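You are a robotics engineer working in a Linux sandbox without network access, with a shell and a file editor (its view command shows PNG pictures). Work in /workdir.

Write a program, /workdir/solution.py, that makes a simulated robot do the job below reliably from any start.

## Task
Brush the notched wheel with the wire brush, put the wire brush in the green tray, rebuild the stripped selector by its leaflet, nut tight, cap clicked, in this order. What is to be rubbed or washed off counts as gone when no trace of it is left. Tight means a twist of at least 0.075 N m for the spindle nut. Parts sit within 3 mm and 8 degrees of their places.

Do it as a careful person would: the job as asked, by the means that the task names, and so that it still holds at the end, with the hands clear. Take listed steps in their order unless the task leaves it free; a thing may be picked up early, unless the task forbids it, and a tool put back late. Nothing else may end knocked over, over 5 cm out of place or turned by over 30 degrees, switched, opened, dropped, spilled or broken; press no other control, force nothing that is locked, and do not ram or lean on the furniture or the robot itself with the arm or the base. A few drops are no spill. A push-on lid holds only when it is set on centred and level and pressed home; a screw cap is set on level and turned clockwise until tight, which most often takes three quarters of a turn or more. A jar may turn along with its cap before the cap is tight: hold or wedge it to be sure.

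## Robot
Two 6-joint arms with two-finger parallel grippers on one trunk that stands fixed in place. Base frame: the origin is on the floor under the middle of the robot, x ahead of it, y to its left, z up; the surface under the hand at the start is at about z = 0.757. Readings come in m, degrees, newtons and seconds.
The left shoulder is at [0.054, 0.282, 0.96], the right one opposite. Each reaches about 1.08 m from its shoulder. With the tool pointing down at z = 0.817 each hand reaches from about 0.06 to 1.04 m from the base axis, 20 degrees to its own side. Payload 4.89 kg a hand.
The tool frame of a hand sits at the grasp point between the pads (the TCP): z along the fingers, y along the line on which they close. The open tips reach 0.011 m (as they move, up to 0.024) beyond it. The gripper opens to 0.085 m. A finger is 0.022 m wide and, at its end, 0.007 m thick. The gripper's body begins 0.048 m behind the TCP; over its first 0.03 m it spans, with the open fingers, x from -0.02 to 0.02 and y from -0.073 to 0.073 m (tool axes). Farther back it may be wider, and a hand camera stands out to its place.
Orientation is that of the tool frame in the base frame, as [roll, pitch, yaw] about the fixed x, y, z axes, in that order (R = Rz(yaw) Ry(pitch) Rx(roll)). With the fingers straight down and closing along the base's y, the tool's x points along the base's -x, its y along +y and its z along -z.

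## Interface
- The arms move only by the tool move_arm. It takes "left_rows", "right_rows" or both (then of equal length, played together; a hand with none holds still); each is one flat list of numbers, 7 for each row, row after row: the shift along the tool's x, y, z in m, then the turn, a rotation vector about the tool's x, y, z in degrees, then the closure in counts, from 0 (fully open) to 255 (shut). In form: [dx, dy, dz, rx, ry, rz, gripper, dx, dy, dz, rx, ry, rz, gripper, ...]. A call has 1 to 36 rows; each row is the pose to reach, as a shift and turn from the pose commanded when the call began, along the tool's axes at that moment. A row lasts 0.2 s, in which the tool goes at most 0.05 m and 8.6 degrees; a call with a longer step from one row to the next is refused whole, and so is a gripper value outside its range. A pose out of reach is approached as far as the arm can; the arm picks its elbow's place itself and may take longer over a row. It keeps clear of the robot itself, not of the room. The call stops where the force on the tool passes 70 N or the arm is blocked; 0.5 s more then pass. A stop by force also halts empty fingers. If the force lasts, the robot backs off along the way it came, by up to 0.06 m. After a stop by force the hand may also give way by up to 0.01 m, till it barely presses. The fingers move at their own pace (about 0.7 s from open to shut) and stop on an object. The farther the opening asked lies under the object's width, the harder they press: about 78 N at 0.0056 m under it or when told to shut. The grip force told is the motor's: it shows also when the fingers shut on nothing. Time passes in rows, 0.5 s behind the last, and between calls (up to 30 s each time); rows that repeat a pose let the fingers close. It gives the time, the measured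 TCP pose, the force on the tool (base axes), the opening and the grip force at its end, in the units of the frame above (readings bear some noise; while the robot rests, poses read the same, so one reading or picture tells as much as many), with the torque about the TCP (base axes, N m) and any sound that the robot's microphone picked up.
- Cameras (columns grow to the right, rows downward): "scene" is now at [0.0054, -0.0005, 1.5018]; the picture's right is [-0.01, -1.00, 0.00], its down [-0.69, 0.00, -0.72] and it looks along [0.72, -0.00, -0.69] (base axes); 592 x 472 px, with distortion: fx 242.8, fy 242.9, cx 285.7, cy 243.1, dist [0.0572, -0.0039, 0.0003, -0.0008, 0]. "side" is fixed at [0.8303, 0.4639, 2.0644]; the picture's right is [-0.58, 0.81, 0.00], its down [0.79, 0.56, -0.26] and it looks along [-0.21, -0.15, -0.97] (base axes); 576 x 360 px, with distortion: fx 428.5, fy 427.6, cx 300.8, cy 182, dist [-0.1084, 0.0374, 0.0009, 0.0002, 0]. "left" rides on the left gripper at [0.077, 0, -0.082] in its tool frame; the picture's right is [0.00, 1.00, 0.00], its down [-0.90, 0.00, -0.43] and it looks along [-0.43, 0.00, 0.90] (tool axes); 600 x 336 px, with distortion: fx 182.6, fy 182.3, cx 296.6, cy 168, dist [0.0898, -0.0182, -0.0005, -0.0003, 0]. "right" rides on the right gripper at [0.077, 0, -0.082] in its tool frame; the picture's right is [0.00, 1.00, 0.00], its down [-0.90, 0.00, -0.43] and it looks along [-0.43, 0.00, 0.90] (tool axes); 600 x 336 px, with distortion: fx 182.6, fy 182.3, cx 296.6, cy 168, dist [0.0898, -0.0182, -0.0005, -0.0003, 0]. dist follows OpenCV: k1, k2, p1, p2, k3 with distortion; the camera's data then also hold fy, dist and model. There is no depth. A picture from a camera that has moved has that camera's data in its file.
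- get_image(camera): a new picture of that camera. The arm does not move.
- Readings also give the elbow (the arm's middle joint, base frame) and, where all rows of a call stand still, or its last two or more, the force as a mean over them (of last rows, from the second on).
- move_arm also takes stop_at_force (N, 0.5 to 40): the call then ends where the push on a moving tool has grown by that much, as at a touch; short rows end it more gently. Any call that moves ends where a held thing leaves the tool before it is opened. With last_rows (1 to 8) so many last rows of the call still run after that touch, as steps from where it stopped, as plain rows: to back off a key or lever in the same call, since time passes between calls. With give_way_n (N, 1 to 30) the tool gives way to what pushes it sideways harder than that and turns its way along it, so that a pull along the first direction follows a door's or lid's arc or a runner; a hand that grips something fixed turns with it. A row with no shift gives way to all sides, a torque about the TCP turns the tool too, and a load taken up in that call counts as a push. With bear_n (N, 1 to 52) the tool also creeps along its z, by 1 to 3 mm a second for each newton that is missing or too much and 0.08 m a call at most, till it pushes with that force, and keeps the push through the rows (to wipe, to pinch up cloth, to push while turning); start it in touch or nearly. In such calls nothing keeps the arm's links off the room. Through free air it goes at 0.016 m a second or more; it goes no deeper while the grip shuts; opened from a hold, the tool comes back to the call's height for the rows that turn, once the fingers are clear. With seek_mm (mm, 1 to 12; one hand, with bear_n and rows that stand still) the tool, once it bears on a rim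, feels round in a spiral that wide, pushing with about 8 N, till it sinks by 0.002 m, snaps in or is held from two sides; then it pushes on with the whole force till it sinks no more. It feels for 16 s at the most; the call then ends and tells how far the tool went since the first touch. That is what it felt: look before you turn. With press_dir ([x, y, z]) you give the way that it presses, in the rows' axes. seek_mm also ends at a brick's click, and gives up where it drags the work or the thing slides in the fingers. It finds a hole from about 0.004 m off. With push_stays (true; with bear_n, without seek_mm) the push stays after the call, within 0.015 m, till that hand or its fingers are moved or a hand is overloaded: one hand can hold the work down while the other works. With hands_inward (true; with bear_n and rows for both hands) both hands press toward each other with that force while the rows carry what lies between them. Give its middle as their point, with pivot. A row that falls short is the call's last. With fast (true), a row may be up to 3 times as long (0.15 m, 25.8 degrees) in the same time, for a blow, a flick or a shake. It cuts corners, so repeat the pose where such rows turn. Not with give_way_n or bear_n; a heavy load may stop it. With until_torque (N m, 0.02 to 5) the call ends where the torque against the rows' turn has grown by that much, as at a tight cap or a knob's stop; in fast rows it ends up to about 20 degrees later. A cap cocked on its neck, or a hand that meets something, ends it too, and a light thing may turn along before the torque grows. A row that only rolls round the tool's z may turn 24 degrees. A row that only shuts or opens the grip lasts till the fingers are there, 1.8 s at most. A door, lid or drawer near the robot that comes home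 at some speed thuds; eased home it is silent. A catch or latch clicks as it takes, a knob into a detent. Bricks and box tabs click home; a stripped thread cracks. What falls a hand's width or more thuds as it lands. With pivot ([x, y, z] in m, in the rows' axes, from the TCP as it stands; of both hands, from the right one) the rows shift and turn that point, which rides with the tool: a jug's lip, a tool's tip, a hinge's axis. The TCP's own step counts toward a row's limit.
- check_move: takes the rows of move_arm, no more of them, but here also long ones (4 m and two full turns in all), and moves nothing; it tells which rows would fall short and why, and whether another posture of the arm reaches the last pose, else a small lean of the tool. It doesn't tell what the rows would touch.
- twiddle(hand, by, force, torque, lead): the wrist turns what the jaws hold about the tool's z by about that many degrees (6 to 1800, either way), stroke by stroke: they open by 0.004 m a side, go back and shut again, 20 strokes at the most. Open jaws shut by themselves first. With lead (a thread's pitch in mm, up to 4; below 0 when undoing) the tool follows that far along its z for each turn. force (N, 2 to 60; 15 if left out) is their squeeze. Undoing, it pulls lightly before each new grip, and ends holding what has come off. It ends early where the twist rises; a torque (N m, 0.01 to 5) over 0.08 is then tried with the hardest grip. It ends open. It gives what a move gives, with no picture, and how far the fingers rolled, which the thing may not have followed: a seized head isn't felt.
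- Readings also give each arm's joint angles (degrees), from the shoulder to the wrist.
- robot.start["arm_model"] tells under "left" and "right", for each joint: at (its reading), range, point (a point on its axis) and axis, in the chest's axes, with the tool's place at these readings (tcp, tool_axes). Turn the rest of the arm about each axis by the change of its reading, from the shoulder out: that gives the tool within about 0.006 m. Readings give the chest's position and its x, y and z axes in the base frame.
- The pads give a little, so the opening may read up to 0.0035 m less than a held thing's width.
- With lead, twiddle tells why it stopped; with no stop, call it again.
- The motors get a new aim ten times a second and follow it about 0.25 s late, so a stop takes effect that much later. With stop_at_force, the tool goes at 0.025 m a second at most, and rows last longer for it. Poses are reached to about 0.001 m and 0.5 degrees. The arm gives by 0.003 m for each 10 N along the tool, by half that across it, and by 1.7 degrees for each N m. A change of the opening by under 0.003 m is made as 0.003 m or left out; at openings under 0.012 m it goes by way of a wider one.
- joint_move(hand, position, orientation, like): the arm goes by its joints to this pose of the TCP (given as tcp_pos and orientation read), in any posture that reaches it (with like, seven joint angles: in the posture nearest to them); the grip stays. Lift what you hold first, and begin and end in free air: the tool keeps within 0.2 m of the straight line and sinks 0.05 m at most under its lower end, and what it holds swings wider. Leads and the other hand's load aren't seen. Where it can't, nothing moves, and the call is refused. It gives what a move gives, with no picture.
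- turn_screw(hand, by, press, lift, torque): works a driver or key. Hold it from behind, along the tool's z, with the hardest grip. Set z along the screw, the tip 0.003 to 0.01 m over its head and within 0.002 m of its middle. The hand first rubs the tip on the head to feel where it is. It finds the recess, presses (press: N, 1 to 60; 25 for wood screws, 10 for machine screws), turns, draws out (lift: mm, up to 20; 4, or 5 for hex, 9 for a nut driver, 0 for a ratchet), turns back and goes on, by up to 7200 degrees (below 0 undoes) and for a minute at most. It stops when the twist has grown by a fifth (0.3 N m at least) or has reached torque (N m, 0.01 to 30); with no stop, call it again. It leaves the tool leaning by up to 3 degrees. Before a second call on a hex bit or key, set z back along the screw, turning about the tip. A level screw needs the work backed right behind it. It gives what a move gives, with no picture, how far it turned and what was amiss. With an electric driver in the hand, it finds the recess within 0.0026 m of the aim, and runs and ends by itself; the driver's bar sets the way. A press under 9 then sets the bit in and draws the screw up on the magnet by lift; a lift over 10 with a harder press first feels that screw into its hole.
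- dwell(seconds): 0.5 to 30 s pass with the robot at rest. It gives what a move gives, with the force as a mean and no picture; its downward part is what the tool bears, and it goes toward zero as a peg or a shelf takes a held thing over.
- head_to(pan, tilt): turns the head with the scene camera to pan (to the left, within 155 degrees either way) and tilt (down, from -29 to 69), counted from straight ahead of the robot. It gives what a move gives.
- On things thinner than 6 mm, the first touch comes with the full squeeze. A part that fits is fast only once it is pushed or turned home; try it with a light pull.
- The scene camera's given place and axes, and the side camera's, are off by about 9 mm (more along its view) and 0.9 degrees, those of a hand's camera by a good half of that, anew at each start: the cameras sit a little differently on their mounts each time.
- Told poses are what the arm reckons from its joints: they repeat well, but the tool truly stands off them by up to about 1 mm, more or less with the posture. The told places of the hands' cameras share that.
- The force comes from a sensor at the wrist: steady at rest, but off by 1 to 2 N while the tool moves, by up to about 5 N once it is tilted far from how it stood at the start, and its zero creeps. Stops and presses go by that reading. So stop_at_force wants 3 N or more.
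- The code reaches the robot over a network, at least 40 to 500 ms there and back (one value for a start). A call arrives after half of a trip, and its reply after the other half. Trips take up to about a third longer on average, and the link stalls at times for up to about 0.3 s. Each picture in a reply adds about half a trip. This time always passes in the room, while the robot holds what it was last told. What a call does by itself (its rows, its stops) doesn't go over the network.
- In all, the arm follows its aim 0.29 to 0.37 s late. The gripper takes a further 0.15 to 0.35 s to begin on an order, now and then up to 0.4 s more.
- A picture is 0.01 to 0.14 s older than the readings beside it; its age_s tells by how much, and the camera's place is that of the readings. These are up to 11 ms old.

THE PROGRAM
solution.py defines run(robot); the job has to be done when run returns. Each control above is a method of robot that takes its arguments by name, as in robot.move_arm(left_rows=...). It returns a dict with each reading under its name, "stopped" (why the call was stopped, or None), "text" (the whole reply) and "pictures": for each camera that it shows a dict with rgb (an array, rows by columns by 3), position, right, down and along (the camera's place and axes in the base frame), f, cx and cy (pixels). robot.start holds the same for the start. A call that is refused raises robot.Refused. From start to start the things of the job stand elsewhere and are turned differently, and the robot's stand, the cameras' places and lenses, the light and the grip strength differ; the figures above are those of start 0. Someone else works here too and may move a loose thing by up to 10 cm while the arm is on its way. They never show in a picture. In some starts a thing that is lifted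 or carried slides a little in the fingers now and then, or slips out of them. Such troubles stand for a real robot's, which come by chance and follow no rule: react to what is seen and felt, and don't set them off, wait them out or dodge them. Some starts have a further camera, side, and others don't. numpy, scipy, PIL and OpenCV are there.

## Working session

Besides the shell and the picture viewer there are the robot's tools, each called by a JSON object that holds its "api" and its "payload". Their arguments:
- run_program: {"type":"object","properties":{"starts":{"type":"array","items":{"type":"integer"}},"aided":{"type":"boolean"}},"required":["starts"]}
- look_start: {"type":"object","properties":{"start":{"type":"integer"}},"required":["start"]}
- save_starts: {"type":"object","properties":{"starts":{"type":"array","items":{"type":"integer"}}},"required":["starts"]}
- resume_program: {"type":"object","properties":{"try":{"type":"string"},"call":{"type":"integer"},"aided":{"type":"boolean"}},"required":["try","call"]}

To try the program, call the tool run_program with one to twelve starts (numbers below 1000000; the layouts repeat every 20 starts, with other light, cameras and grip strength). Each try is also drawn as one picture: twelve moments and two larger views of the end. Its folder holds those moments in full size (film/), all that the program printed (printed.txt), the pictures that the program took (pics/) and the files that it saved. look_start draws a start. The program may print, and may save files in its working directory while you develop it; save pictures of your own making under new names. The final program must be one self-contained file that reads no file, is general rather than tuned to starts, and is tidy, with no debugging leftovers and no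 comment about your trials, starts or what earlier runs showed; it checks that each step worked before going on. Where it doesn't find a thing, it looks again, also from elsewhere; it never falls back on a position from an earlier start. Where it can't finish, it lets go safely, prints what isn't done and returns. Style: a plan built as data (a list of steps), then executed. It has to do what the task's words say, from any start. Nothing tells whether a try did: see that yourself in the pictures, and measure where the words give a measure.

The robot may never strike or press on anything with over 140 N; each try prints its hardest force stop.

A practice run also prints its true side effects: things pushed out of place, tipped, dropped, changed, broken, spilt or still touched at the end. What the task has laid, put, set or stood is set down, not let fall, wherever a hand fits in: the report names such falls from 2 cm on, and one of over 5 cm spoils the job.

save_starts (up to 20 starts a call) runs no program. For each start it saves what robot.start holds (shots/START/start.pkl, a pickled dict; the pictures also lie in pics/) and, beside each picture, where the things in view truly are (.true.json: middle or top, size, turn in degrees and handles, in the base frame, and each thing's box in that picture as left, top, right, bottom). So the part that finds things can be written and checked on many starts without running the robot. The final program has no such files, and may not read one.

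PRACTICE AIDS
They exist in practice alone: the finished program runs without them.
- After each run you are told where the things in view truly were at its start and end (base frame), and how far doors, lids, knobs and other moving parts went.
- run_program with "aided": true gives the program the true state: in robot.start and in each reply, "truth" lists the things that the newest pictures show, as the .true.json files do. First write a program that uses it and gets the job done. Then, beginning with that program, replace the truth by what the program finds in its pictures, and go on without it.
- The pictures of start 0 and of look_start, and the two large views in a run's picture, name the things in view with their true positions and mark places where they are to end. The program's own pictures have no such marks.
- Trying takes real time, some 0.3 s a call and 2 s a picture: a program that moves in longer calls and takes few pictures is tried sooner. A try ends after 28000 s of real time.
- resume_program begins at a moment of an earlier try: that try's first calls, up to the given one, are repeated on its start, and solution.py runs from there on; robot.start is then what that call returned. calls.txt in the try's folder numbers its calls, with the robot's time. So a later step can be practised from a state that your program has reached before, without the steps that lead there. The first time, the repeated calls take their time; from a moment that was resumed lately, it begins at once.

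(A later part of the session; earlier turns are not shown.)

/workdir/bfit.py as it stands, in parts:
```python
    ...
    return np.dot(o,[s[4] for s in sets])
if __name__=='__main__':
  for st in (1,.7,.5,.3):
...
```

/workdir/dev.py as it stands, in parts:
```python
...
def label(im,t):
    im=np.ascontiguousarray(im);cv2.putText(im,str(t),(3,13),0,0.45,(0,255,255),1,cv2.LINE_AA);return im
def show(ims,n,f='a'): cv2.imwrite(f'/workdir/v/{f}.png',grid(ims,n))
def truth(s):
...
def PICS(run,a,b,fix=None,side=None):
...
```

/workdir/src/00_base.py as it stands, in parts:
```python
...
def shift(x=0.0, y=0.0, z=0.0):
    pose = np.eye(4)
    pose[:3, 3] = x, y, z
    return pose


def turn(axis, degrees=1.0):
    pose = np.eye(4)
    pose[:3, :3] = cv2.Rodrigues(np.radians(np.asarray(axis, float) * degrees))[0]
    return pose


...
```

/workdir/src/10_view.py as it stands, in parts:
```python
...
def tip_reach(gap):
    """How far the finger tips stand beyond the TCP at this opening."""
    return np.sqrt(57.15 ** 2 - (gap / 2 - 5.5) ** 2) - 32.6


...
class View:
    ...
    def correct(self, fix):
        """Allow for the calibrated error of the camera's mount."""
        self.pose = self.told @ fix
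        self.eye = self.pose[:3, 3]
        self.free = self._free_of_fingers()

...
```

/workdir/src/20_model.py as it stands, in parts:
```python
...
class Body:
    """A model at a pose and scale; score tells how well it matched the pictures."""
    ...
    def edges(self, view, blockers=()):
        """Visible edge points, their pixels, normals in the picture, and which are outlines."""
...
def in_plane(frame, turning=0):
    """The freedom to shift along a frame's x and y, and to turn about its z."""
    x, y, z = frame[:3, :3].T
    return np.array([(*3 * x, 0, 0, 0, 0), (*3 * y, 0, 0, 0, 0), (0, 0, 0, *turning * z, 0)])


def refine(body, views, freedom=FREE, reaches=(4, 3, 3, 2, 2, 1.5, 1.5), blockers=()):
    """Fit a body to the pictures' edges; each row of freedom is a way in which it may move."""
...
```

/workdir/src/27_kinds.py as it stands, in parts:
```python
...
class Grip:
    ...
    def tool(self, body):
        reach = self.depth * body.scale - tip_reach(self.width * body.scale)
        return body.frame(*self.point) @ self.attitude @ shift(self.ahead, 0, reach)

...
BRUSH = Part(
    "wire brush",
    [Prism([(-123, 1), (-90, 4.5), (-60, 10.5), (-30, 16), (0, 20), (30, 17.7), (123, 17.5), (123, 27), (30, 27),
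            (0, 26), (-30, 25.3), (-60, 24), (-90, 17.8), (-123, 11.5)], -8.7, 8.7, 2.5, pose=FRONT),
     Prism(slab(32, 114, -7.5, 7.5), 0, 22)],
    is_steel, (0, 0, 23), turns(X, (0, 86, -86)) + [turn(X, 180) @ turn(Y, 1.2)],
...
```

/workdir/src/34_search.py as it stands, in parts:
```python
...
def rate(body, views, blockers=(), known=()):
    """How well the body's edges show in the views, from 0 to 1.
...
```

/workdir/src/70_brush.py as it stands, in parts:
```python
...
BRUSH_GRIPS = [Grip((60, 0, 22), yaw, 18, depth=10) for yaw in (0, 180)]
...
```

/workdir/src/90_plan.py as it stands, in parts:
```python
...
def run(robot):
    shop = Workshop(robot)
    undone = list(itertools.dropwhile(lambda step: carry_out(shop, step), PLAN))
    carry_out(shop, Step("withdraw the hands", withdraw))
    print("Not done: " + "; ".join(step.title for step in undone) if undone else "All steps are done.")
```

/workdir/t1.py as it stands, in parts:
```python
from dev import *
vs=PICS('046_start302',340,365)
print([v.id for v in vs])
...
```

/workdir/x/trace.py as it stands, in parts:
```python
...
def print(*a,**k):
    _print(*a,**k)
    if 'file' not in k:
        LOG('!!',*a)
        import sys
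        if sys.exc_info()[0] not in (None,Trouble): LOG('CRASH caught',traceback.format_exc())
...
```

View /workdir/v/a.png

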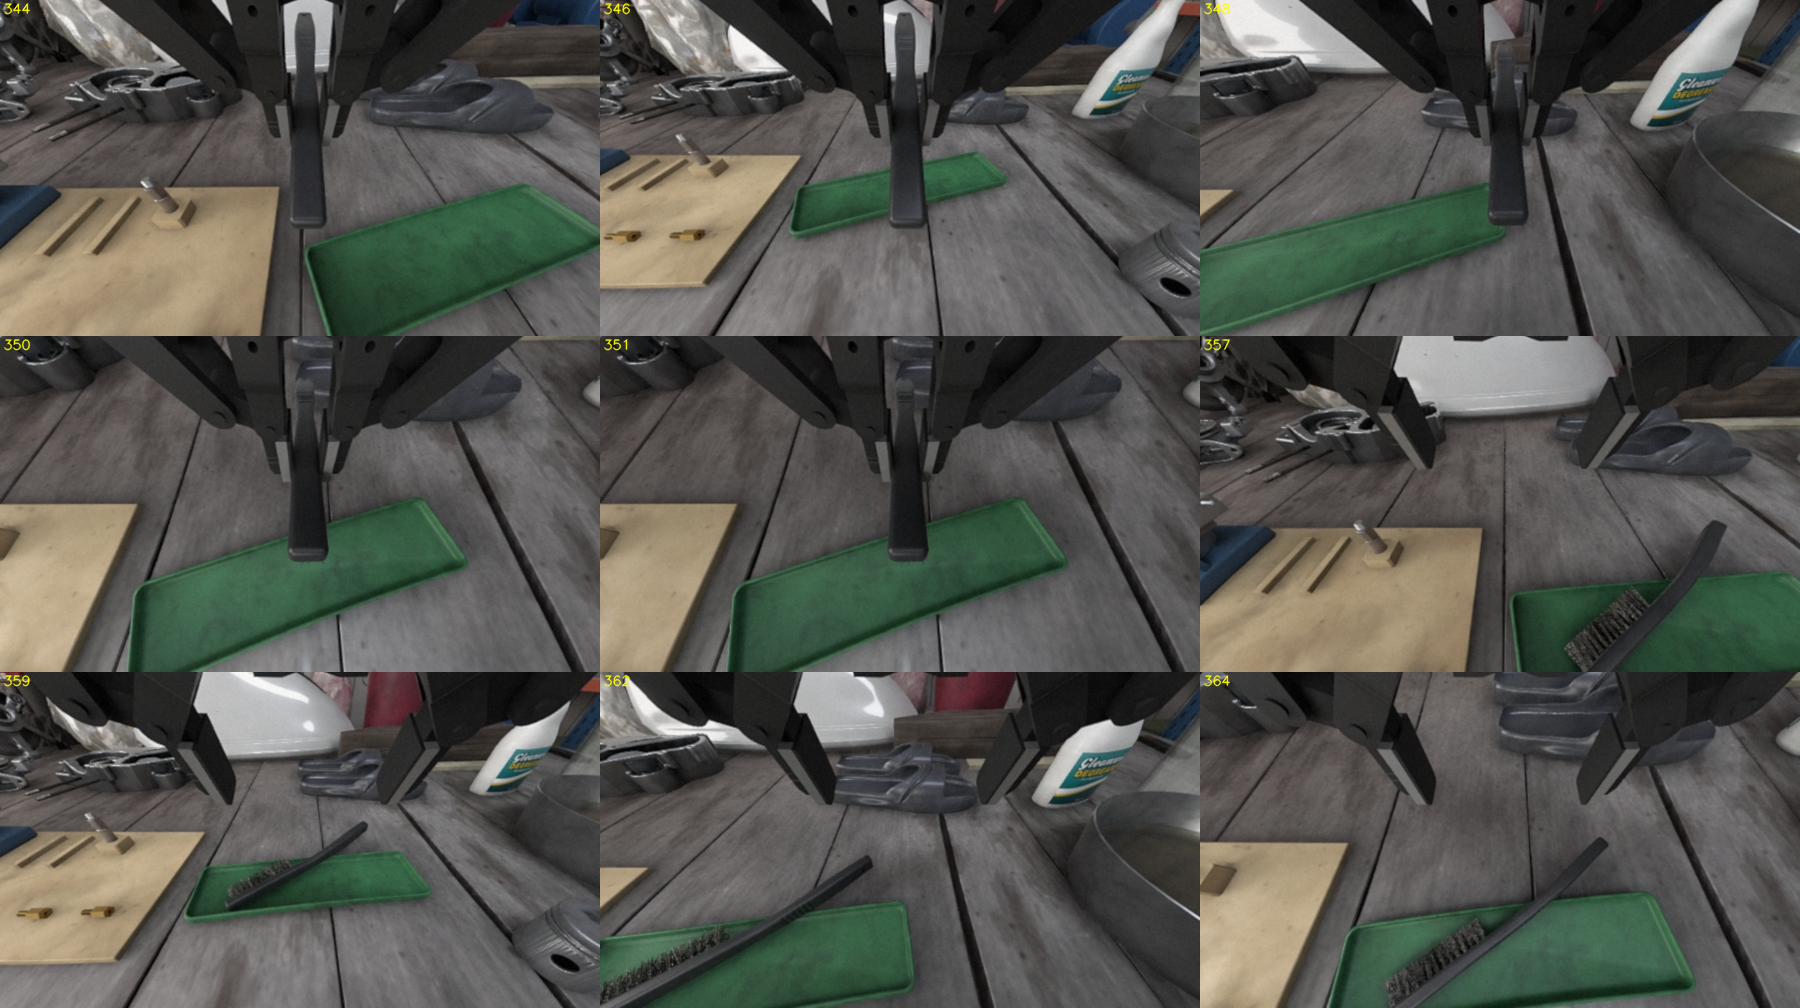

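```bash
cd /workdir && sed -n 166,281p src/20_model.py; sed -n 160,273p src/34_search.py; cat src/30_find.py; sed -n 1,58p src/34_search.py
```

```text
class Body:
    """A model at a pose and scale; score tells how well it matched the pictures."""

    def __init__(self, model, pose, scale=1.0, score=0.0):
        self.model, self.pose, self.scale, self.score = model, pose, scale, score

    def at(self, pose):
        return Body(self.model, pose, self.scale, self.score)

    @property
    def likeness(self):
        """The score against the least that a real thing earns; small, flat or long models match more by chance."""
        radius, height = self.model.radius, np.ptp(self.feelers[:, 2])
        least = 0.13 + 0.8 / np.sqrt(min(radius, 55)) + 0.08 * (radius > 100) - np.clip(height - 35, 0, 30) / 300
        return self.score / least

    @property
    def hulls(self):
        return [self.world(prism.vertices()) for prism in self.model.prisms]

    @property
    def feelers(self):
        return self.world(self.model.feelers)

    def world(self, points):
        return apply(self.pose, np.asarray(points, float) * self.scale)

    def local(self, points):
        return apply(inv(self.pose), points) / self.scale

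    def frame(self, x=0.0, y=0.0, z=0.0):
        return self.pose @ shift(x * self.scale, y * self.scale, z * self.scale)

    @property
    def middle(self):
        return self.world(self.model.middle)

    @property
    def line(self):
        """The level pose at the body's middle that heads along its x."""
        return shift(*self.middle) @ turn(Z, heading(self.pose[:3, 0]))

    @property
    def foot(self):
        return self.world(self.model.vertices)[:, 2].min()

    def edges(self, view, blockers=()):
        """Visible edge points, their pixels, normals in the picture, and which are outlines."""
        points, tangents, across, outline, index = self.model.edge_points(self.local(view.eye))
        world = self.world(points)
        pixels = view.project(world)
        along = view.project(self.world(points + tangents)) - pixels
        normals = unit(along)[:, ::-1] * [1, -1]
        normals *= np.where(((view.project(self.world(points + across)) - pixels) * normals).sum(1) < 0, -1, 1)[:, None]
        per_mm = view.focal[0] / length(world - view.eye)
        keep = view.sees(pixels) & (length(along) > 0.3 * per_mm)
        for other in blockers:
            nearer = world[keep] + unit(view.eye - world[keep])
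            keep[keep] = ~other.model.hides(other.local(nearer), other.local(view.eye))
        return world[keep], pixels[keep], normals[keep], outline[keep], index[keep]


def find_edges(view, pixels, normals, reach):
    """The offset along each normal to the picture's edge, and how distinct that edge is."""
    steps = np.arange(-reach - 1.5, reach + 1.6, 0.5)
    line = pixels[:, None] + normals[:, None] * steps[:, None]
    side = normals[:, None, ::-1] * [1, -1]
    profile = sum(sample(view.rgb, line + side * k, cv2.INTER_CUBIC) for k in (-1, 0, 1)) / 3
    slope = length(profile[:, 2:] - profile[:, :-2]) / np.sqrt(3)
    before, here, after = slope[:, :-2], slope[:, 1:-1], slope[:, 2:]
    merit = np.where((here >= before) & (here >= after), np.sqrt(here) * np.exp(-0.5 * (steps[2:-2] / reach) ** 2), 0)
    rows, best = np.arange(len(pixels)), merit.argmax(1)
    a, b, c = before[rows, best], here[rows, best], after[rows, best]
    offsets = steps[2:-2][best] + 0.25 * (a - c) / np.minimum(a - 2 * b + c, -1e-6)
    found = merit[rows, best] > 0
    return np.where(found, offsets, 0), found * b ** 2 / (b ** 2 + (2 + 0.02 * profile.mean((1, 2))) ** 2)


def edge_rows(body, view, reach, blockers=()):
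    """For each edge point: how it moves in the picture with a shift, turn and growth of the body."""
    world, pixels, normals, outline, index = body.edges(view, blockers)
    if not len(world):
        return np.zeros((0, 7)), np.zeros(0), np.zeros(0), index
    offsets, trust = find_edges(view, pixels, normals, reach)
    pull = np.stack([((view.project(world + 0.1 * axis) - pixels) * normals).sum(1) * 10 for axis in (X, Y, Z)], 1)
    arm = world - body.middle
    rows = np.c_[pull, np.radians(np.cross(arm, pull)), (pull * arm).sum(1) / 100]
    return rows, offsets, trust * np.where(outline, 1, 0.25), index


FREE = np.diag([5.0, 5, 5, 15, 15, 15, 0])
LEVEL = np.diag([5.0, 5, 0, 0, 0, 15, 0])


def in_plane(frame, turning=0):
    """The freedom to shift along a frame's x and y, and to turn about its z."""
    x, y, z = frame[:3, :3].T
    return np.array([(*3 * x, 0, 0, 0, 0), (*3 * y, 0, 0, 0, 0), (0, 0, 0, *turning * z, 0)])


def refine(body, views, freedom=FREE, reaches=(4, 3, 3, 2, 2, 1.5, 1.5), blockers=()):
    """Fit a body to the pictures' edges; each row of freedom is a way in which it may move."""
    for reach in reaches:
        rows, offsets, trust, _ = map(np.concatenate, zip(*(edge_rows(body, v, reach, blockers) for v in views)))
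        rows = rows @ freedom.T
        step = np.zeros(len(freedom))
        for spread in (reach / 1.5, reach / 3, reach / 4):
            weight = trust / (1 + ((offsets - rows @ step) / spread) ** 2)
            step = np.linalg.solve((rows.T * weight) @ rows + 4 * np.eye(len(step)), (rows.T * weight) @ offsets)
        step = step @ freedom
        middle = body.middle + step[:3]
        body = Body(body.model, turn(step[3:6]) @ body.pose, body.scale * (1 + step[6] / 100))
        body.pose = shift(*middle - body.middle) @ body.pose
    return body



def colour_share(body, views):
    inside = body.world(body.model.skin[::len(body.model.skin) // 150])
    shares = [body.model.colour(view.tint(view.project(inside))).mean() for view in views]
    return np.clip(0.2 + np.mean(shares) / 0.7, 0, 1)


def rate(body, views, blockers=(), known=()):
    """How well the body's edges show in the views, from 0 to 1.

    Long straight edges count for less, and those that it shares with known bodies not at all.
    """
    total, weights = 0, 5.0
    for view in views:
        _, pixels, normals, outline, _ = body.edges(view, blockers)
        if len(pixels):
            offsets, trust = find_edges(view, pixels, normals, 1.5)
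            field = sample(view.edge_field, pixels + normals * offsets[:, None])
            along = field / (np.abs(field) + 1e-12) * (normals @ [1, -1j]) ** 2
            rarity = ((normals @ normals.T > 0.96).mean(1) + 0.03) ** -0.6
            weight = np.where(outline, 1, 0.6) * rarity / rarity.mean()
            for other in known:
                _, taken, across, _, _ = other.edges(view)
                apart = pixels[:, None] - taken
                close = (np.abs((apart * across).sum(2)) < 1.5) & (length(apart) < 6)
                weight[(close & (np.abs(normals @ across.T) > 0.94)).any(1)] = 0
            total += weight @ (trust * np.exp(-0.5 * (offsets / 0.6) ** 2) * along.real.clip(0) ** 4)
            weights += weight.sum()
    return total / weights


def settle(guess, views, relief):
    """The guess fitted to the views (large things stay nearly level), and scored by its edges, colour and support."""
    blockers = [body for body in relief.bodies
                if body.model.hides(body.local(guess.feelers + Z), body.local(views[0].eye)).any()]
    freedom = np.diag([3, 3, 0.5, 0.7, 0.7, 5, 0] if guess.model.radius > 60 else [3, 3, 1, 5, 5, 10, 0])
    body = refine(guess, views, freedom, (2.5, 2, 2, 1.5, 1.5), blockers)
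    afloat = max(abs(relief.lift(body.world(body.model.skin[::20]))) - 1.5, 0)
    shown = np.mean([view.sees(view.project(body.feelers)) for view in views])
    credible = colour_share(body, views) * min(0.3 + shown, 1) / (1 + (afloat / 4) ** 2)
    body.score = rate(body, views, blockers) * credible
    return body


def polish(body, views, relief):
    """Try the poses that are easily mistaken for this one, for as long as they fit better."""
    best = ranked([body] + [settle(body.at(body.pose @ miss), views, relief) for miss in body.model.near_misses])[0]
    return polish(best, views, relief) if best.score > 1.05 * body.score else best


def on_own_merit(body, views, relief):
    """The body, scored without the edges that it borrows from the things round it."""
    share = rate(body, views, known=relief.bodies) / (rate(body, views) + 1e-9)
    return Body(body.model, body.pose, body.scale, body.score * min(share, 1))


def search(parts, scale, ground, views, relief):
    """The bodies of these parts that fit best with their heads over these ground points, best first."""
    spots = np.unique(np.round(ground[:, :2] / 9), axis=0) * 9
    spots = np.c_[spots, np.zeros(len(spots))]
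    guesses = [ranked(guess for spot in spots for guess in guess_poses(part, scale, spot, views, relief))
               for part in parts]
    guesses = [guess for some in guesses for guess in some[:10 if some and some[0].model.radius > 18 else 4]]
    best = max((guess.likeness for guess in guesses), default=0)
    bodies = ranked(settle(guess, views, relief) for guess in guesses if guess.likeness > 0.55 * best)
    return ranked(on_own_merit(polish(body, views, relief), views, relief) for body in bodies[:3])


def best_shuffle(body, views, moves):
    """The body after that one of the moves (given along its line) which brings its outline onto the most edges."""
    moves, fits = body.line @ moves @ inv(body.line), np.zeros(len(moves))
    for view in views:
        world, _, normals, outline, _ = body.edges(view)
        world, normals = world[outline][::2], normals[outline][::2]
        pixels = view.project(world @ moves[:, :3, :3].transpose(0, 2, 1) + moves[:, None, :3, 3])
        fits += (sample(view.soft_edges, pixels) @ (normals @ [1, -1j]) ** 2).real
    return body.at(moves[fits.argmax()] @ body.pose)


def search_along(part, scale, line, views, relief):
    """The body of a long part that fits best along the x axis of a level pose.

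    It loses score if it fits nearly as well the other way round, as on any long thing.
    """
    bodies = []
    shuffles = np.array([shift(0, aside) @ turn(Z, yaw) for aside in range(-30, 31, 2) for yaw in range(-9, 10)])
    for way, lie in itertools.product(spins(180), part.lies):
        start = relief.rested(Body(part, line @ way @ lie @ shift(*-part.middle * scale), scale))
        guesses = [best_shuffle(start.at(start.frame(offset)), views, shuffles) for offset in range(-90, 91, 30)]
        guesses = [refine(guess, views, np.diag([5, 5, 0.5, 0.7, 0.7, 3, 0]), (4, 3, 2)) for guess in guesses]
        for guess in sorted(guesses, key=lambda guess: -rate(guess, views))[:2]:
            slides = (guess.at(guess.frame(slide)) for slide in range(-18, 19, 3))
            bodies.append(settle(max(slides, key=lambda body: rate(body, views)), views, relief))
    best = ranked(bodies)[0]
    rival = max(body.score for body in bodies if body.pose[:3, 0] @ best.pose[:3, 0] < 0)
    return on_own_merit(Body(part, best.pose, scale, min(best.score, 3 * best.score - 2.5 * rival)), views, relief)


def ranked(bodies):
    return sorted(bodies, key=lambda body: -body.likeness)


def levelled(body, views, relief):
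    """The body set flat on the ground, if the views show it nearly so."""
    axes = np.r_[body.pose[:3, :3].T, -body.pose[:3, :3].T]
    up = axes[axes[:, 2].argmax()]
    if angle(up, Z) > max(4.5, 90 / body.model.radius):
        return body
    flat = body.at(shift(*body.middle) @ turn(unit(np.cross(up, Z)), angle(up, Z)) @ shift(*-body.middle) @ body.pose)
    lift = relief.lift(flat.world(flat.model.skin)) + 0.5 * flat.model.cell
    if abs(lift) > 2.5:
        return body
    return body.at(refine(flat.at(raised(flat.pose, lift)), views, LEVEL, (2, 1.5, 1.5)).pose)

# ---------------------------------------------------------------- finding the board

def colour_map(views, grid, test):
    """For each point of the grid, whether any view shows a colour that passes the test."""
    found = np.zeros(grid.shape[:-1], np.float32)
    for view in views:
        pixels = view.project(grid)
        found[view.sees(pixels) & test(view.tint(pixels))] = 1
    return found


def match_rectangles(views, centre, reach, yaws, rectangles):
    """The level pose at which rectangles (colour test, x range, y range, weight) fit best."""
    best, step, span = (0, None), 4.0, (-reach, reach)
    maps = [colour_map(views, level_grid(shift(*centre), span, span, 0, step), test) for test, *_ in rectangles]
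    for yaw in yaws:
        grid = level_grid(turn(Z, yaw), span, span, 0, step)
        fit = 0
        for colour, (_, xs, ys, weight) in zip(maps, rectangles):
            size = int(np.ptp(xs) / step), int(np.ptp(ys) / step)
            colour = sample(colour, (grid[..., :2] + reach) / step, cv2.INTER_NEAREST)
            inside = 1.5 * cv2.blur(colour, size) - 0.5 * cv2.blur(colour, (size[0] + 8, size[1] + 8))
            fit += weight * ndimage.shift(inside, (-np.mean(ys) / step, -np.mean(xs) / step), order=1)
        cell = np.unravel_index(fit.argmax(), fit.shape)
        if fit[cell] > best[0]:
            best = fit[cell], shift(*centre + grid[cell]) @ turn(Z, yaw)
    return best


def find_board(views, height):
    """The rough pose of the housing, from the wooden board and the blue base on it."""
    fit, pose = match_rectangles(views, (700, 50, height), 700, range(-135, -44, 3),
                                 [(is_wood, *np.multiply(BOARD_SPAN, 0.96), 1.0), (is_blue, (-60, 60), (-40, 50), 0.5)])
    return pose if fit > 0.6 else None


# ---------------------------------------------------------------- searching for parts

# Levels of a body's likeness.
SURE, LIKELY = 1.0, 0.74


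class Relief:
    """The height of everything on the bench, in cells of 1 mm."""

    CORNER, SHAPE = np.array([150, -1000]), (1100, 1900)

    def __init__(self, floor, bodies=(), clutter=()):
        self.z = np.full(self.SHAPE, floor, np.float32)
        self.bodies, self.layers = bodies, {}
        if len(clutter):
            self.add(clutter)
            self.z = cv2.dilate(self.z, np.ones((9, 9)))
        for body in bodies:
            self.add(body.world(body.model.skin))
        self.z = cv2.morphologyEx(self.z, cv2.MORPH_CLOSE, np.ones((3, 3)))

    def cells(self, points):
        return tuple(np.clip(points[..., i] - self.CORNER[i] + 0.5, 0, self.SHAPE[i] - 1).astype(np.int32)
                     for i in (0, 1))

    def add(self, points):
        np.maximum.at(self.z, self.cells(points), points[:, 2].astype(np.float32))

    def height(self, points, margin=0):
        """The height under the points, with every thing widened by margin (or slimmed, below 0)."""
        if margin not in self.layers:
            kernel = np.ones((2 * abs(margin) + 1,) * 2)
            self.layers[margin] = (cv2.dilate if margin > 0 else cv2.erode)(self.z, kernel)
        return self.layers[margin][self.cells(points)]

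    def lift(self, points, margin=-1):
        """How far each set of points has to rise to rest on what lies under it."""
        return (self.height(points, margin) - points[..., 2]).max(-1)

    def rested(self, body):
        return body.at(raised(body.pose, self.lift(body.feelers)))


def best_views(views, point, radius, count):
    merit = [view.shows(point, radius) ** 2 / length(view.eye - point) for view in views]
    return [views[i] for i in np.argsort(merit)[::-1][:count] if merit[i] > 0.4 * max(merit)]


def uncovered(view, prisms):
    """The pixels that show neither the fingers nor these prisms (given by their vertices)."""
    free = view.free.copy()
    for vertices in prisms:
        if ((vertices - view.eye) @ view.pose[:3, 2]).min() > 20:
            cv2.fillConvexPoly(free, cv2.convexHull(np.round(view.project(vertices)).astype(np.int32)), 0)
    return cv2.erode(free, np.ones((7, 7)))


def disagreement(views, relief, grid, prisms):
```

```bash
cd /workdir && sed -n 16,266p src/80_fit.py; sed -n 1,110p src/10_view.py
```

```text
def sight_selector(shop, hand, facing=None, focus=SELECTOR_TOP, floor=OVER_SELECTOR):
    """Measure the housing's place anew, and how far the wheel and the shift arm are turned on it."""
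    for _ in range(3):
        views = shop.inspect(shop.housing.world(focus), hand, floor, facing)
        housing = refine(shop.housing, views, np.diag([5, 5, 0, 0, 0, 3, 0]), (6, 4, 3, 2, 2, 1.5), shop.fitted)
        shop.housing.score = rate(housing, views, shop.fitted)
        if shop.housing.score > 0.2:
            break
        views = shop.sweep(shop.housing.frame(0, 0, 60), NEAR_VIEWS[::2], hand, OVER_SELECTOR)
        area = level_grid(shop.housing.pose, (-115, 115), (-115, 115), 0, 6).reshape(-1, 3)
        for body in search([HOUSING], shop.scale, area, views, Relief(shop.bench, [shop.board]))[:1]:
            shop.move_selector(shift(*body.pose[:3, 3]) @ turn(Z, heading(body.pose[:3, 0])))
    else:
        raise Trouble("the housing is not to be found")
    shop.move_selector(housing.pose)
    for body in shop.fitted:
        if body.model in (ARM, WHEEL):
            others = [other for other in shop.selector if other is not body]
            pivoting = np.r_[np.radians(np.cross(Z, body.middle - body.pose[:3, 3])), Z, 0][None] * 5
            guesses = [body.at(body.pose @ turn(Z, a - twist(shop, body))) for a in (-12, -6, 0, 6, 12)]
            guesses = [refine(guess, views, pivoting, (3, 2, 1.5), others) for guess in guesses]
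            best = max(guesses, key=lambda guess: rate(guess, views, others))
            if rate(best, views, others) * sum(len(best.edges(view, others)[0]) for view in views) > 40:
                body.pose = best.pose
    return views


def twist(shop, body):
    """How far a body is turned against the housing."""
    return heading((inv(shop.housing.pose) @ body.pose)[:3, 0])


def sits(shop, body, views):
    """Whether the views show a fitted body in its place."""
    others = [other for other in shop.selector if other is not body]
    for spin in spins(15, 60) if body.model is NUT else UPRIGHT:
        seen = refine(body.at(body.pose @ spin), views, np.diag([2, 2, 3, 4, 4, 4, 0]), (3, 2, 2, 1.5), others)
        seen.score = rate(seen, views, others, others) * colour_share(seen, views)
        if seen.likeness > 0.55 and length(seen.middle - body.middle) < 2.8:
            return True
    return False


def is_seen_seated(shop, hand):
    """Whether the part fitted last shows in its place, from one side or another."""
    body = shop.fitted[-1]
    focus, bearing = shop.housing.local(body.feelers), hand.bearing(body.middle)
    looks = (sight_selector(shop, hand, bearing + side, focus, OVER_LYING) for side in (0, 120, -120))
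    return any(sits(shop, shop.fitted[-1], views) for views in looks)


def push_home(hand, seat, way, stroke):
    """Push the load along a direction to its seat, from stroke before it.

    If it catches on a rim, feel round; as that would shift the housing when pushing sideways, try again beside then.
    """
    def rest_of_way():
        return (seat - hand.held.pose)[:3, 3] @ way

    def start(aside):
        return hand.holding(shift(*aside - way * stroke) @ seat)

    def creep():
        """Push lightly for as long as the load gets on; tells whether it met anything."""
        before, touched = np.inf, True
        while touched and 1.5 < rest_of_way() < before - 0.5:
            before = rest_of_way()
            touched = hand.touch(shift(*way * (before + 5)) @ hand.aim, force=4 if downward else 3.5)
        return touched

    downward, across = way[2] < -0.5, np.cross(way, Z)
    for aside in 0.7 * np.array([0 * Z] * 2 if downward else [0 * Z, across, -across, -Z, Z]):
        hand.go(start(aside), step=6)
        check_hold(hand)
        hand.go(start(aside))
        for width in (0, 3, 4) if downward else (0,):
            if width:
                hand.feel_round(width)
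            if not creep() and downward:
                break
            if rest_of_way() < 2 + width / 3:
                return
    hand.go(start(aside), step=6)
    raise Trouble(f"the {hand.load.model.name} does not go home")


def put_on(shop, hand, seat, stroke):
    shop.travel(hand, hand.holding(raised(seat, stroke)))
    push_home(hand, seat, -Z, stroke)


def slide_in_arm(shop, hand, seat, stroke):
    """Feel for the floor of the housing's window, and slide the arm along it to the stop."""
    mouth = seat @ shift(0, -stroke)
    shop.travel(hand, hand.holding(mouth @ shift(0, -3, 6)))
    hand.go(hand.holding(raised(mouth, 4)))
    if not hand.touch(hand.holding(raised(mouth, -6)), force=3):
        raise Trouble("the shift arm found no floor")
    floor = (inv(seat) @ hand.held.pose)[2, 3]
    push_home(hand, raised(seat, floor + 1.5), seat[:3, 1], stroke)
    hand.touch(raised(hand.aim, -4), force=3)


def screw_on_nut(shop, hand, seat, stroke):
    """Run the nut down, then tighten it while bearing on it, so that the housing does not turn along."""
    shop.travel(hand, hand.holding(raised(seat, stroke)))
    check_hold(hand)
    hand.go(hand.holding(raised(seat, stroke)))
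    hand.touch(hand.holding(seat))
    rolled = 0
    for _ in range(4):
        reply = hand.twiddle(by=720, force=15, torque=0.05, lead=THREAD_LEAD)
        rolled += float(reply["fingers rolled"])
        if reply["stopped"]:
            break
    if rolled > 3.5 * 360:
        hand.grip(0)
        hand.check_load()
        reply = hand.play([hand.aim @ turn(Z, a) for a in np.linspace(0, 50, 36)], bear_n=12, until_torque=TIGHT)
        if "torque" in (reply["stopped"] or ""):
            return hand.go(hand.aim @ turn(Z, -6), spin=2)
    for _ in range(5):
        if hand.twiddle(by=-720, force=15, lead=-THREAD_LEAD)["stopped"]:
            break
    hand.grip(0)
    raise Trouble("the nut does not run down its thread")


def put_on_lever(shop, hand, seat, stroke):
    """Lower the lever with its roller clear of the wheel, and swing it into the notch, just over the teeth."""
    put_on(shop, hand, seat @ turn(Z, -9), stroke)
    lifted = raised(hand.held.pose, 2.5)
    hand.go(hand.holding(lifted))
    hand.go(hand.holding(lifted @ turn(Z, 8)), spin=2)
    hand.move(hand.holding(lifted @ turn(Z, 14)), spin=0.5, until_torque=0.06)
    hand.touch(raised(hand.aim, -2), force=3)


def put_on_shoe(shop, hand, seat, stroke):
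    """Put the shoe on the pin, and bring the shift arm to the middle with it."""
    arm = shop.mounted(ARM)
    on_pin = arm.frame(*PIN, 9)
    put_on(shop, hand, on_pin, stroke)
    hand.touch(shift(*(seat - on_pin)[:2, 3]) @ hand.aim)
    arm.pose = arm.pose @ turn(Z, -twist(shop, arm))


def plug_in(shop, hand, seat, stroke):
    """Slide an adjuster into its socket, and feel that the socket bears it."""
    shop.travel(hand, hand.holding(seat @ shift(stroke + 2)))
    if hand.gap < 12.7 * shop.scale - 0.6:
        raise Trouble("the cable adjuster has rolled in the fingers")
    push_home(hand, seat, -seat[:3, 0], stroke)
    if not hand.touch(raised(hand.aim, -4), force=3, step=0.5):
        hand.go(hand.holding(seat @ shift(stroke + 2)), step=6)
        raise Trouble("the cable adjuster missed its socket")


def bring_to_seat(shop, part, seat, grips, method, stroke):
    """Fetch a part and leave it at its seat by the method, which starts stroke before it.

    Tells whether it was held to the end, and so was felt to go home.
    """
    body, hold = make_ready(shop, part, grips, shop.hands, shop.housing.pose @ seat)
    hand = hold.hand
    facing = hand.yaw(hold.tool_at(shop.housing.pose @ seat))
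    sight_selector(shop, hand, facing)
    pick(shop, body, hold)
    above = hand.within_reach(hand.holding(shop.housing.pose @ raised(seat, OVER_SELECTOR + 15 - seat[2, 3])))
    if not is_still_there(shop.housing, shop.look_from(hand, above, OVER_LYING), shop.fitted):
        sight_selector(shop, hand, facing)
    try:
        method(shop, hand, shop.housing.pose @ seat, stroke * shop.scale)
    except Trouble:
        if not hand.lost_load or part is NUT:
            raise
    held = not hand.lost_load
    shop.fitted.append(body.at(shop.housing.pose @ seat))
    let_go(hand)
    return held


def fit(shop, part, seat, **how):
    """Bring a part to its seat (in the housing's frame), unless it is there already, and see that it sits."""
    seat = scaled(seat, shop.scale)
    is_there = any(body.model is part and length((body.pose - shop.housing.pose @ seat)[:3, 3]) < 1
                   for body in shop.fitted)
    felt_home = is_there or bring_to_seat(shop, part, seat, **how)
    if not is_seen_seated(shop, min(shop.hands, key=lambda hand: length(hand.aim[:3, 3] - shop.housing.middle))):
        body = shop.fitted.pop()
        if not felt_home:
            shop.loose.append(body)
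        if not felt_home or locate(shop, part):
            raise Trouble(f"the {part.name} does not sit in its place")
        # It was felt to go home, and it lies nowhere else.
        shop.fitted.append(body)


def centre_wheel(shop, tolerance):
    """Turn the wheel by its hub until it and the spindle, which has some play in it, stand straight."""
    for _ in range(3):
        wheel = shop.mounted(WHEEL)
        if abs(twist(shop, wheel)) < tolerance:
            return
        holds = ways_to_hold(wheel, WHEEL.carries, shop.hands, shop.relief(without=wheel))
        if not holds:
            break
        hand, tool = holds[0].hand, holds[0].tool
        shop.travel(hand, raised(tool, STAND_OFF), holds[0].opening)
        if not hand.touch(tool, force=6, step=4):
            hand.grip(holds[0].grip.width * shop.scale - 1.5)
            for beyond in (BACKLASH, 0):
                hand.go(tool @ turn(Z, twist(shop, wheel) + np.sign(twist(shop, wheel)) * beyond), spin=2)
            hand.grip(holds[0].opening)
        hand.go(raised(tool, STAND_OFF), step=6)
        sight_selector(shop, hand)
    raise Trouble("the wheel does not stand straight")


def click_cap(shop):
    """Press on the cap with shut fingers, unless it has clicked already."""
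    if any(hand.heard_snap for hand in shop.hands):
        return
    hand = shop.nearer_hand(shop.mounted(CAP).middle)
    sight_selector(shop, hand)
    top = shop.mounted(CAP).world((0, 0, 10))
    tool = pointing(top + tip_reach(0) * Z, hand.bearing(top))
    shop.travel(hand, raised(tool, STAND_OFF), 0)
    hand.go(raised(tool, 8), step=6)
    if hand.touch(raised(tool, -4)):
        hand.press_until_snap(55)
    hand.go(raised(tool, STAND_OFF), step=6)
    if not hand.heard_snap:
        raise Trouble("the cap did not click")


def nudge_adjusters(shop):
    """Push each adjuster lightly against its socket with the edge of the shut fingers."""
    for body in shop.fitted[-2:]:
        tool = Grip((14, 0, 0), 180, 0, ahead=11, roll=30).tool(body)
        hand = min(shop.hands, key=lambda hand: (not hand.reaches(tool), hand.strain(tool)))
        ready = tool @ shift(8)
        shop.travel(hand, raised(ready, STAND_OFF), 0)
        touched = hand.touch(ready, step=4) or hand.touch(tool @ shift(-4), force=3, step=0.5)
        short = length((hand.pose - tool)[:3, 3])
        hand.go(hand.aim @ shift(4), raised(ready, STAND_OFF), step=4)
        if not touched or short > 2.5:
            sight_selector(shop, hand)
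            raise Trouble("a cable adjuster stands out of its socket")
# ---------------------------------------------------------------- pictures

FULL_GAP = 85.0
MOUNT = shift(77, -1.3, -82.2) @ turn(Y, -25.5) @ turn(Z, 90)


def tip_reach(gap):
    """How far the finger tips stand beyond the TCP at this opening."""
    return np.sqrt(57.15 ** 2 - (gap / 2 - 5.5) ** 2) - 32.6


def corners(xs, ys, zs):
    return np.array(list(itertools.product(xs, ys, zs)), float)


def tint_of(rgb):
    """Lightness, warmth and greenness."""
    logs = np.log(rgb + 8)
    return np.stack([logs.mean(-1), logs[..., 0] - logs[..., 2], logs[..., 1] - logs[..., ::2].mean(-1)], -1)


class View:
    """One picture with its camera, and the hand on which that camera rides."""

    def __init__(self, picture, hand=None):
        self.rgb = np.asarray(picture["rgb"]).astype(np.float32)
        self.told = np.eye(4)
        axes = np.array([picture["right"], picture["down"], picture["along"]]).T
        self.told[:3, :3] = Rotation.from_matrix(axes).as_matrix()
        self.told[:3, 3] = np.asarray(picture["position"]) * 1000
        self.focal = np.array([picture["f"], picture.get("fy", picture["f"])])
        self.centre = np.array([picture["cx"], picture["cy"]]) - 0.25
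        self.dist = np.asarray(picture.get("dist", np.zeros(5)), float)
        self.hand = hand
        self.tool, self.gap = (hand.pose, hand.gap) if hand else (None, None)
        self.correct(hand.fix if hand else np.eye(4))

    def correct(self, fix):
        """Allow for the calibrated error of the camera's mount."""
        self.pose = self.told @ fix
        self.eye = self.pose[:3, 3]
        self.free = self._free_of_fingers()

    def _free_of_fingers(self):
        free = np.ones(self.rgb.shape[:2], np.uint8)
        if self.tool is not None:
            half, tip = self.gap / 2, tip_reach(self.gap)
            boxes = [corners((-12, 12), (half - 0.6, half + 8.5), (tip - 39, tip + 0.8)),
                     corners((-9, 9), (half + 6, half + 17), (tip - 60, tip - 4)),
                     corners((-20, 20), (half + 2, half + 34), (-70, tip - 37)),
                     corners((-20, 20), (half - 8, half + 34), (-70, tip - 52)),
                     corners((-30, 30), (0, 45), (-75, -56))]
            for box, side in itertools.product(boxes, (1, -1)):
                outline = self.project(apply(self.tool, box * [1, side, 1]))
                cv2.fillConvexPoly(free, cv2.convexHull(np.round(outline).astype(np.int32)), 0)
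        return free

    def _distort(self, x, y):
        k1, k2, p1, p2 = self.dist[:4]
        r2 = x * x + y * y
        gain = 1 + k1 * r2 + k2 * r2 * r2
        return (x * gain + 2 * p1 * x * y + p2 * (r2 + 2 * x * x),
                y * gain + p1 * (r2 + 2 * y * y) + 2 * p2 * x * y)

    def project(self, points):
        q = (points - self.eye) @ self.pose[:3, :3]
        depth = np.maximum(q[..., 2], 1.0)
        x, y = np.clip(q[..., 0] / depth, -1.8, 1.8), np.clip(q[..., 1] / depth, -1.2, 1.2)
        return np.stack(self._distort(x, y), -1) * self.focal + self.centre

    def local_rays(self, pixels):
        wanted = (np.asarray(pixels, float) - self.centre) / self.focal
        flat = wanted.copy()
        for _ in range(10):
            flat += wanted - np.stack(self._distort(flat[..., 0], flat[..., 1]), -1)
        return np.concatenate([flat, np.ones_like(flat[..., :1])], -1)

    def sees(self, pixels):
        return sample(self.free, pixels, cv2.INTER_NEAREST) > 0

    @cached_property
    def usual_grey(self):
        tint = tint_of(self.rgb[self.free > 0][::7])
        grey = (np.abs(tint[:, 1] - 0.05) < 0.22) & (tint[:, 0] > 3.8)
        return np.median(tint[grey] if grey.any() else tint, axis=0)

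    def tint(self, pixels):
        return tint_of(sample(self.rgb, pixels)) - self.usual_grey

    @cached_property
    def edge_field(self):
        """Complex numbers: how distinct the edge at each pixel is, at twice the angle of its normal."""
        logs = blur(np.log(self.rgb + 25), 0.6)
        dx, dy = (cv2.Scharr(logs, -1, *order, scale=1 / 32) for order in ((1, 0), (0, 1)))
        field = ((dx + 1j * dy) ** 2).mean(2)
        return (field / (cv2.dilate(np.abs(field), np.ones((3, 3))) + 0.025 ** 2) * self.free).astype(np.complex64)

    @cached_property
    def soft_edges(self):
        return blur(self.edge_field, 0.7).astype(np.complex64)

    def shows(self, point, radius):
        """The share of a ball round this point that is in plain view."""
        return self.sees(self.project(point + radius * 0.6 * corners(*[(-1, 0, 1)] * 3))).mean()

    def colours(self, points):
        """The colours at these points, and which of them are in plain view."""
        pixels = self.project(points)
        return sample(self.rgb, pixels), self.sees(pixels)
```

```bash
cd /workdir && cat > pitch.py <<'E'
from dev import *
def scale_of(s):
    T=truth(s); return T['tray']['size'][0]/0.300 if 'tray' in T else 0.96
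def held_views(run,a=0,b=9999):
    s=int(run.split('start')[1]); sc=scale_of(s); out=[]
    for v in PICS(run,a,b,side='right'):
        v.gap=17; v.correct(np.eye(4))
        out.append(v)
    return out,sc
def best_pitch(v,sc,grips=BRUSH_GRIPS,rng=range(-40,41,2)):
    res=[]
    for gi,g in enumerate(grips):
        load=inv(g.tool(Body(BRUSH,np.eye(4),sc)))
        piv=shift(0,0,tip_reach(17)-7)
        for a in rng:
            b=Body(BRUSH,v.tool@piv@turn(Y,a)@inv(piv)@load,sc)
            b=refine(b,[v],in_plane(v.tool),(3,2,1.5))
            res.append((rate(b,[v]),gi,a,b))
    return sorted(res,key=lambda r:-r[0])
if __name__=='__main__':
    vs,sc=held_views('046_start302',280,352)
    ims=[]
    for v in vs:
        r=best_pitch(v,sc)
        z=max(x[0] for x in r if x[2]==0)
        print(v.id,sc,'level %.2f'%z,[(round(x[0],2),x[1],x[2]) for x in r[:4]])
        if r[0][0]>0.2:
            im=np.ascontiguousarray(v.rgb[...,::-1].astype(np.uint8)); im=cv2.resize(im,None,fx=2,fy=2,interpolation=cv2.INTER_CUBIC)
            im=(255*(im/255.)**0.6).astype(np.uint8)
            for u in r[0][3].edges(v)[1]: cv2.circle(im,(int(u[0]*2+.5),int(u[1]*2+.5)),0,(0,0,255),-1)
            ims.append(label(im[::-1,::-1][:520,470:770],v.id))
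    show(ims[-6:],6)
E
python3 pitch.py
```

```text
344 0.9666666666666667 level 0.19 [(np.float64(0.38), 1, -22), (np.float64(0.38), 1, -26), (np.float64(0.37), 1, -24), (np.float64(0.37), 1, -20)]
346 0.9666666666666667 level 0.11 [(np.float64(0.34), 1, -28), (np.float64(0.32), 1, -22), (np.float64(0.31), 1, -30), (np.float64(0.31), 1, -24)]
348 0.9666666666666667 level 0.17 [(np.float64(0.38), 1, -4), (np.float64(0.37), 1, -6), (np.float64(0.36), 1, -10), (np.float64(0.36), 1, -12)]
350 0.9666666666666667 level 0.19 [(np.float64(0.42), 1, -8), (np.float64(0.41), 1, -10), (np.float64(0.4), 1, -6), (np.float64(0.37), 1, -12)]
351 0.9666666666666667 level 0.17 [(np.float64(0.4), 1, -6), (np.float64(0.39), 1, -4), (np.float64(0.37), 1, -8), (np.float64(0.37), 1, -10)]
```

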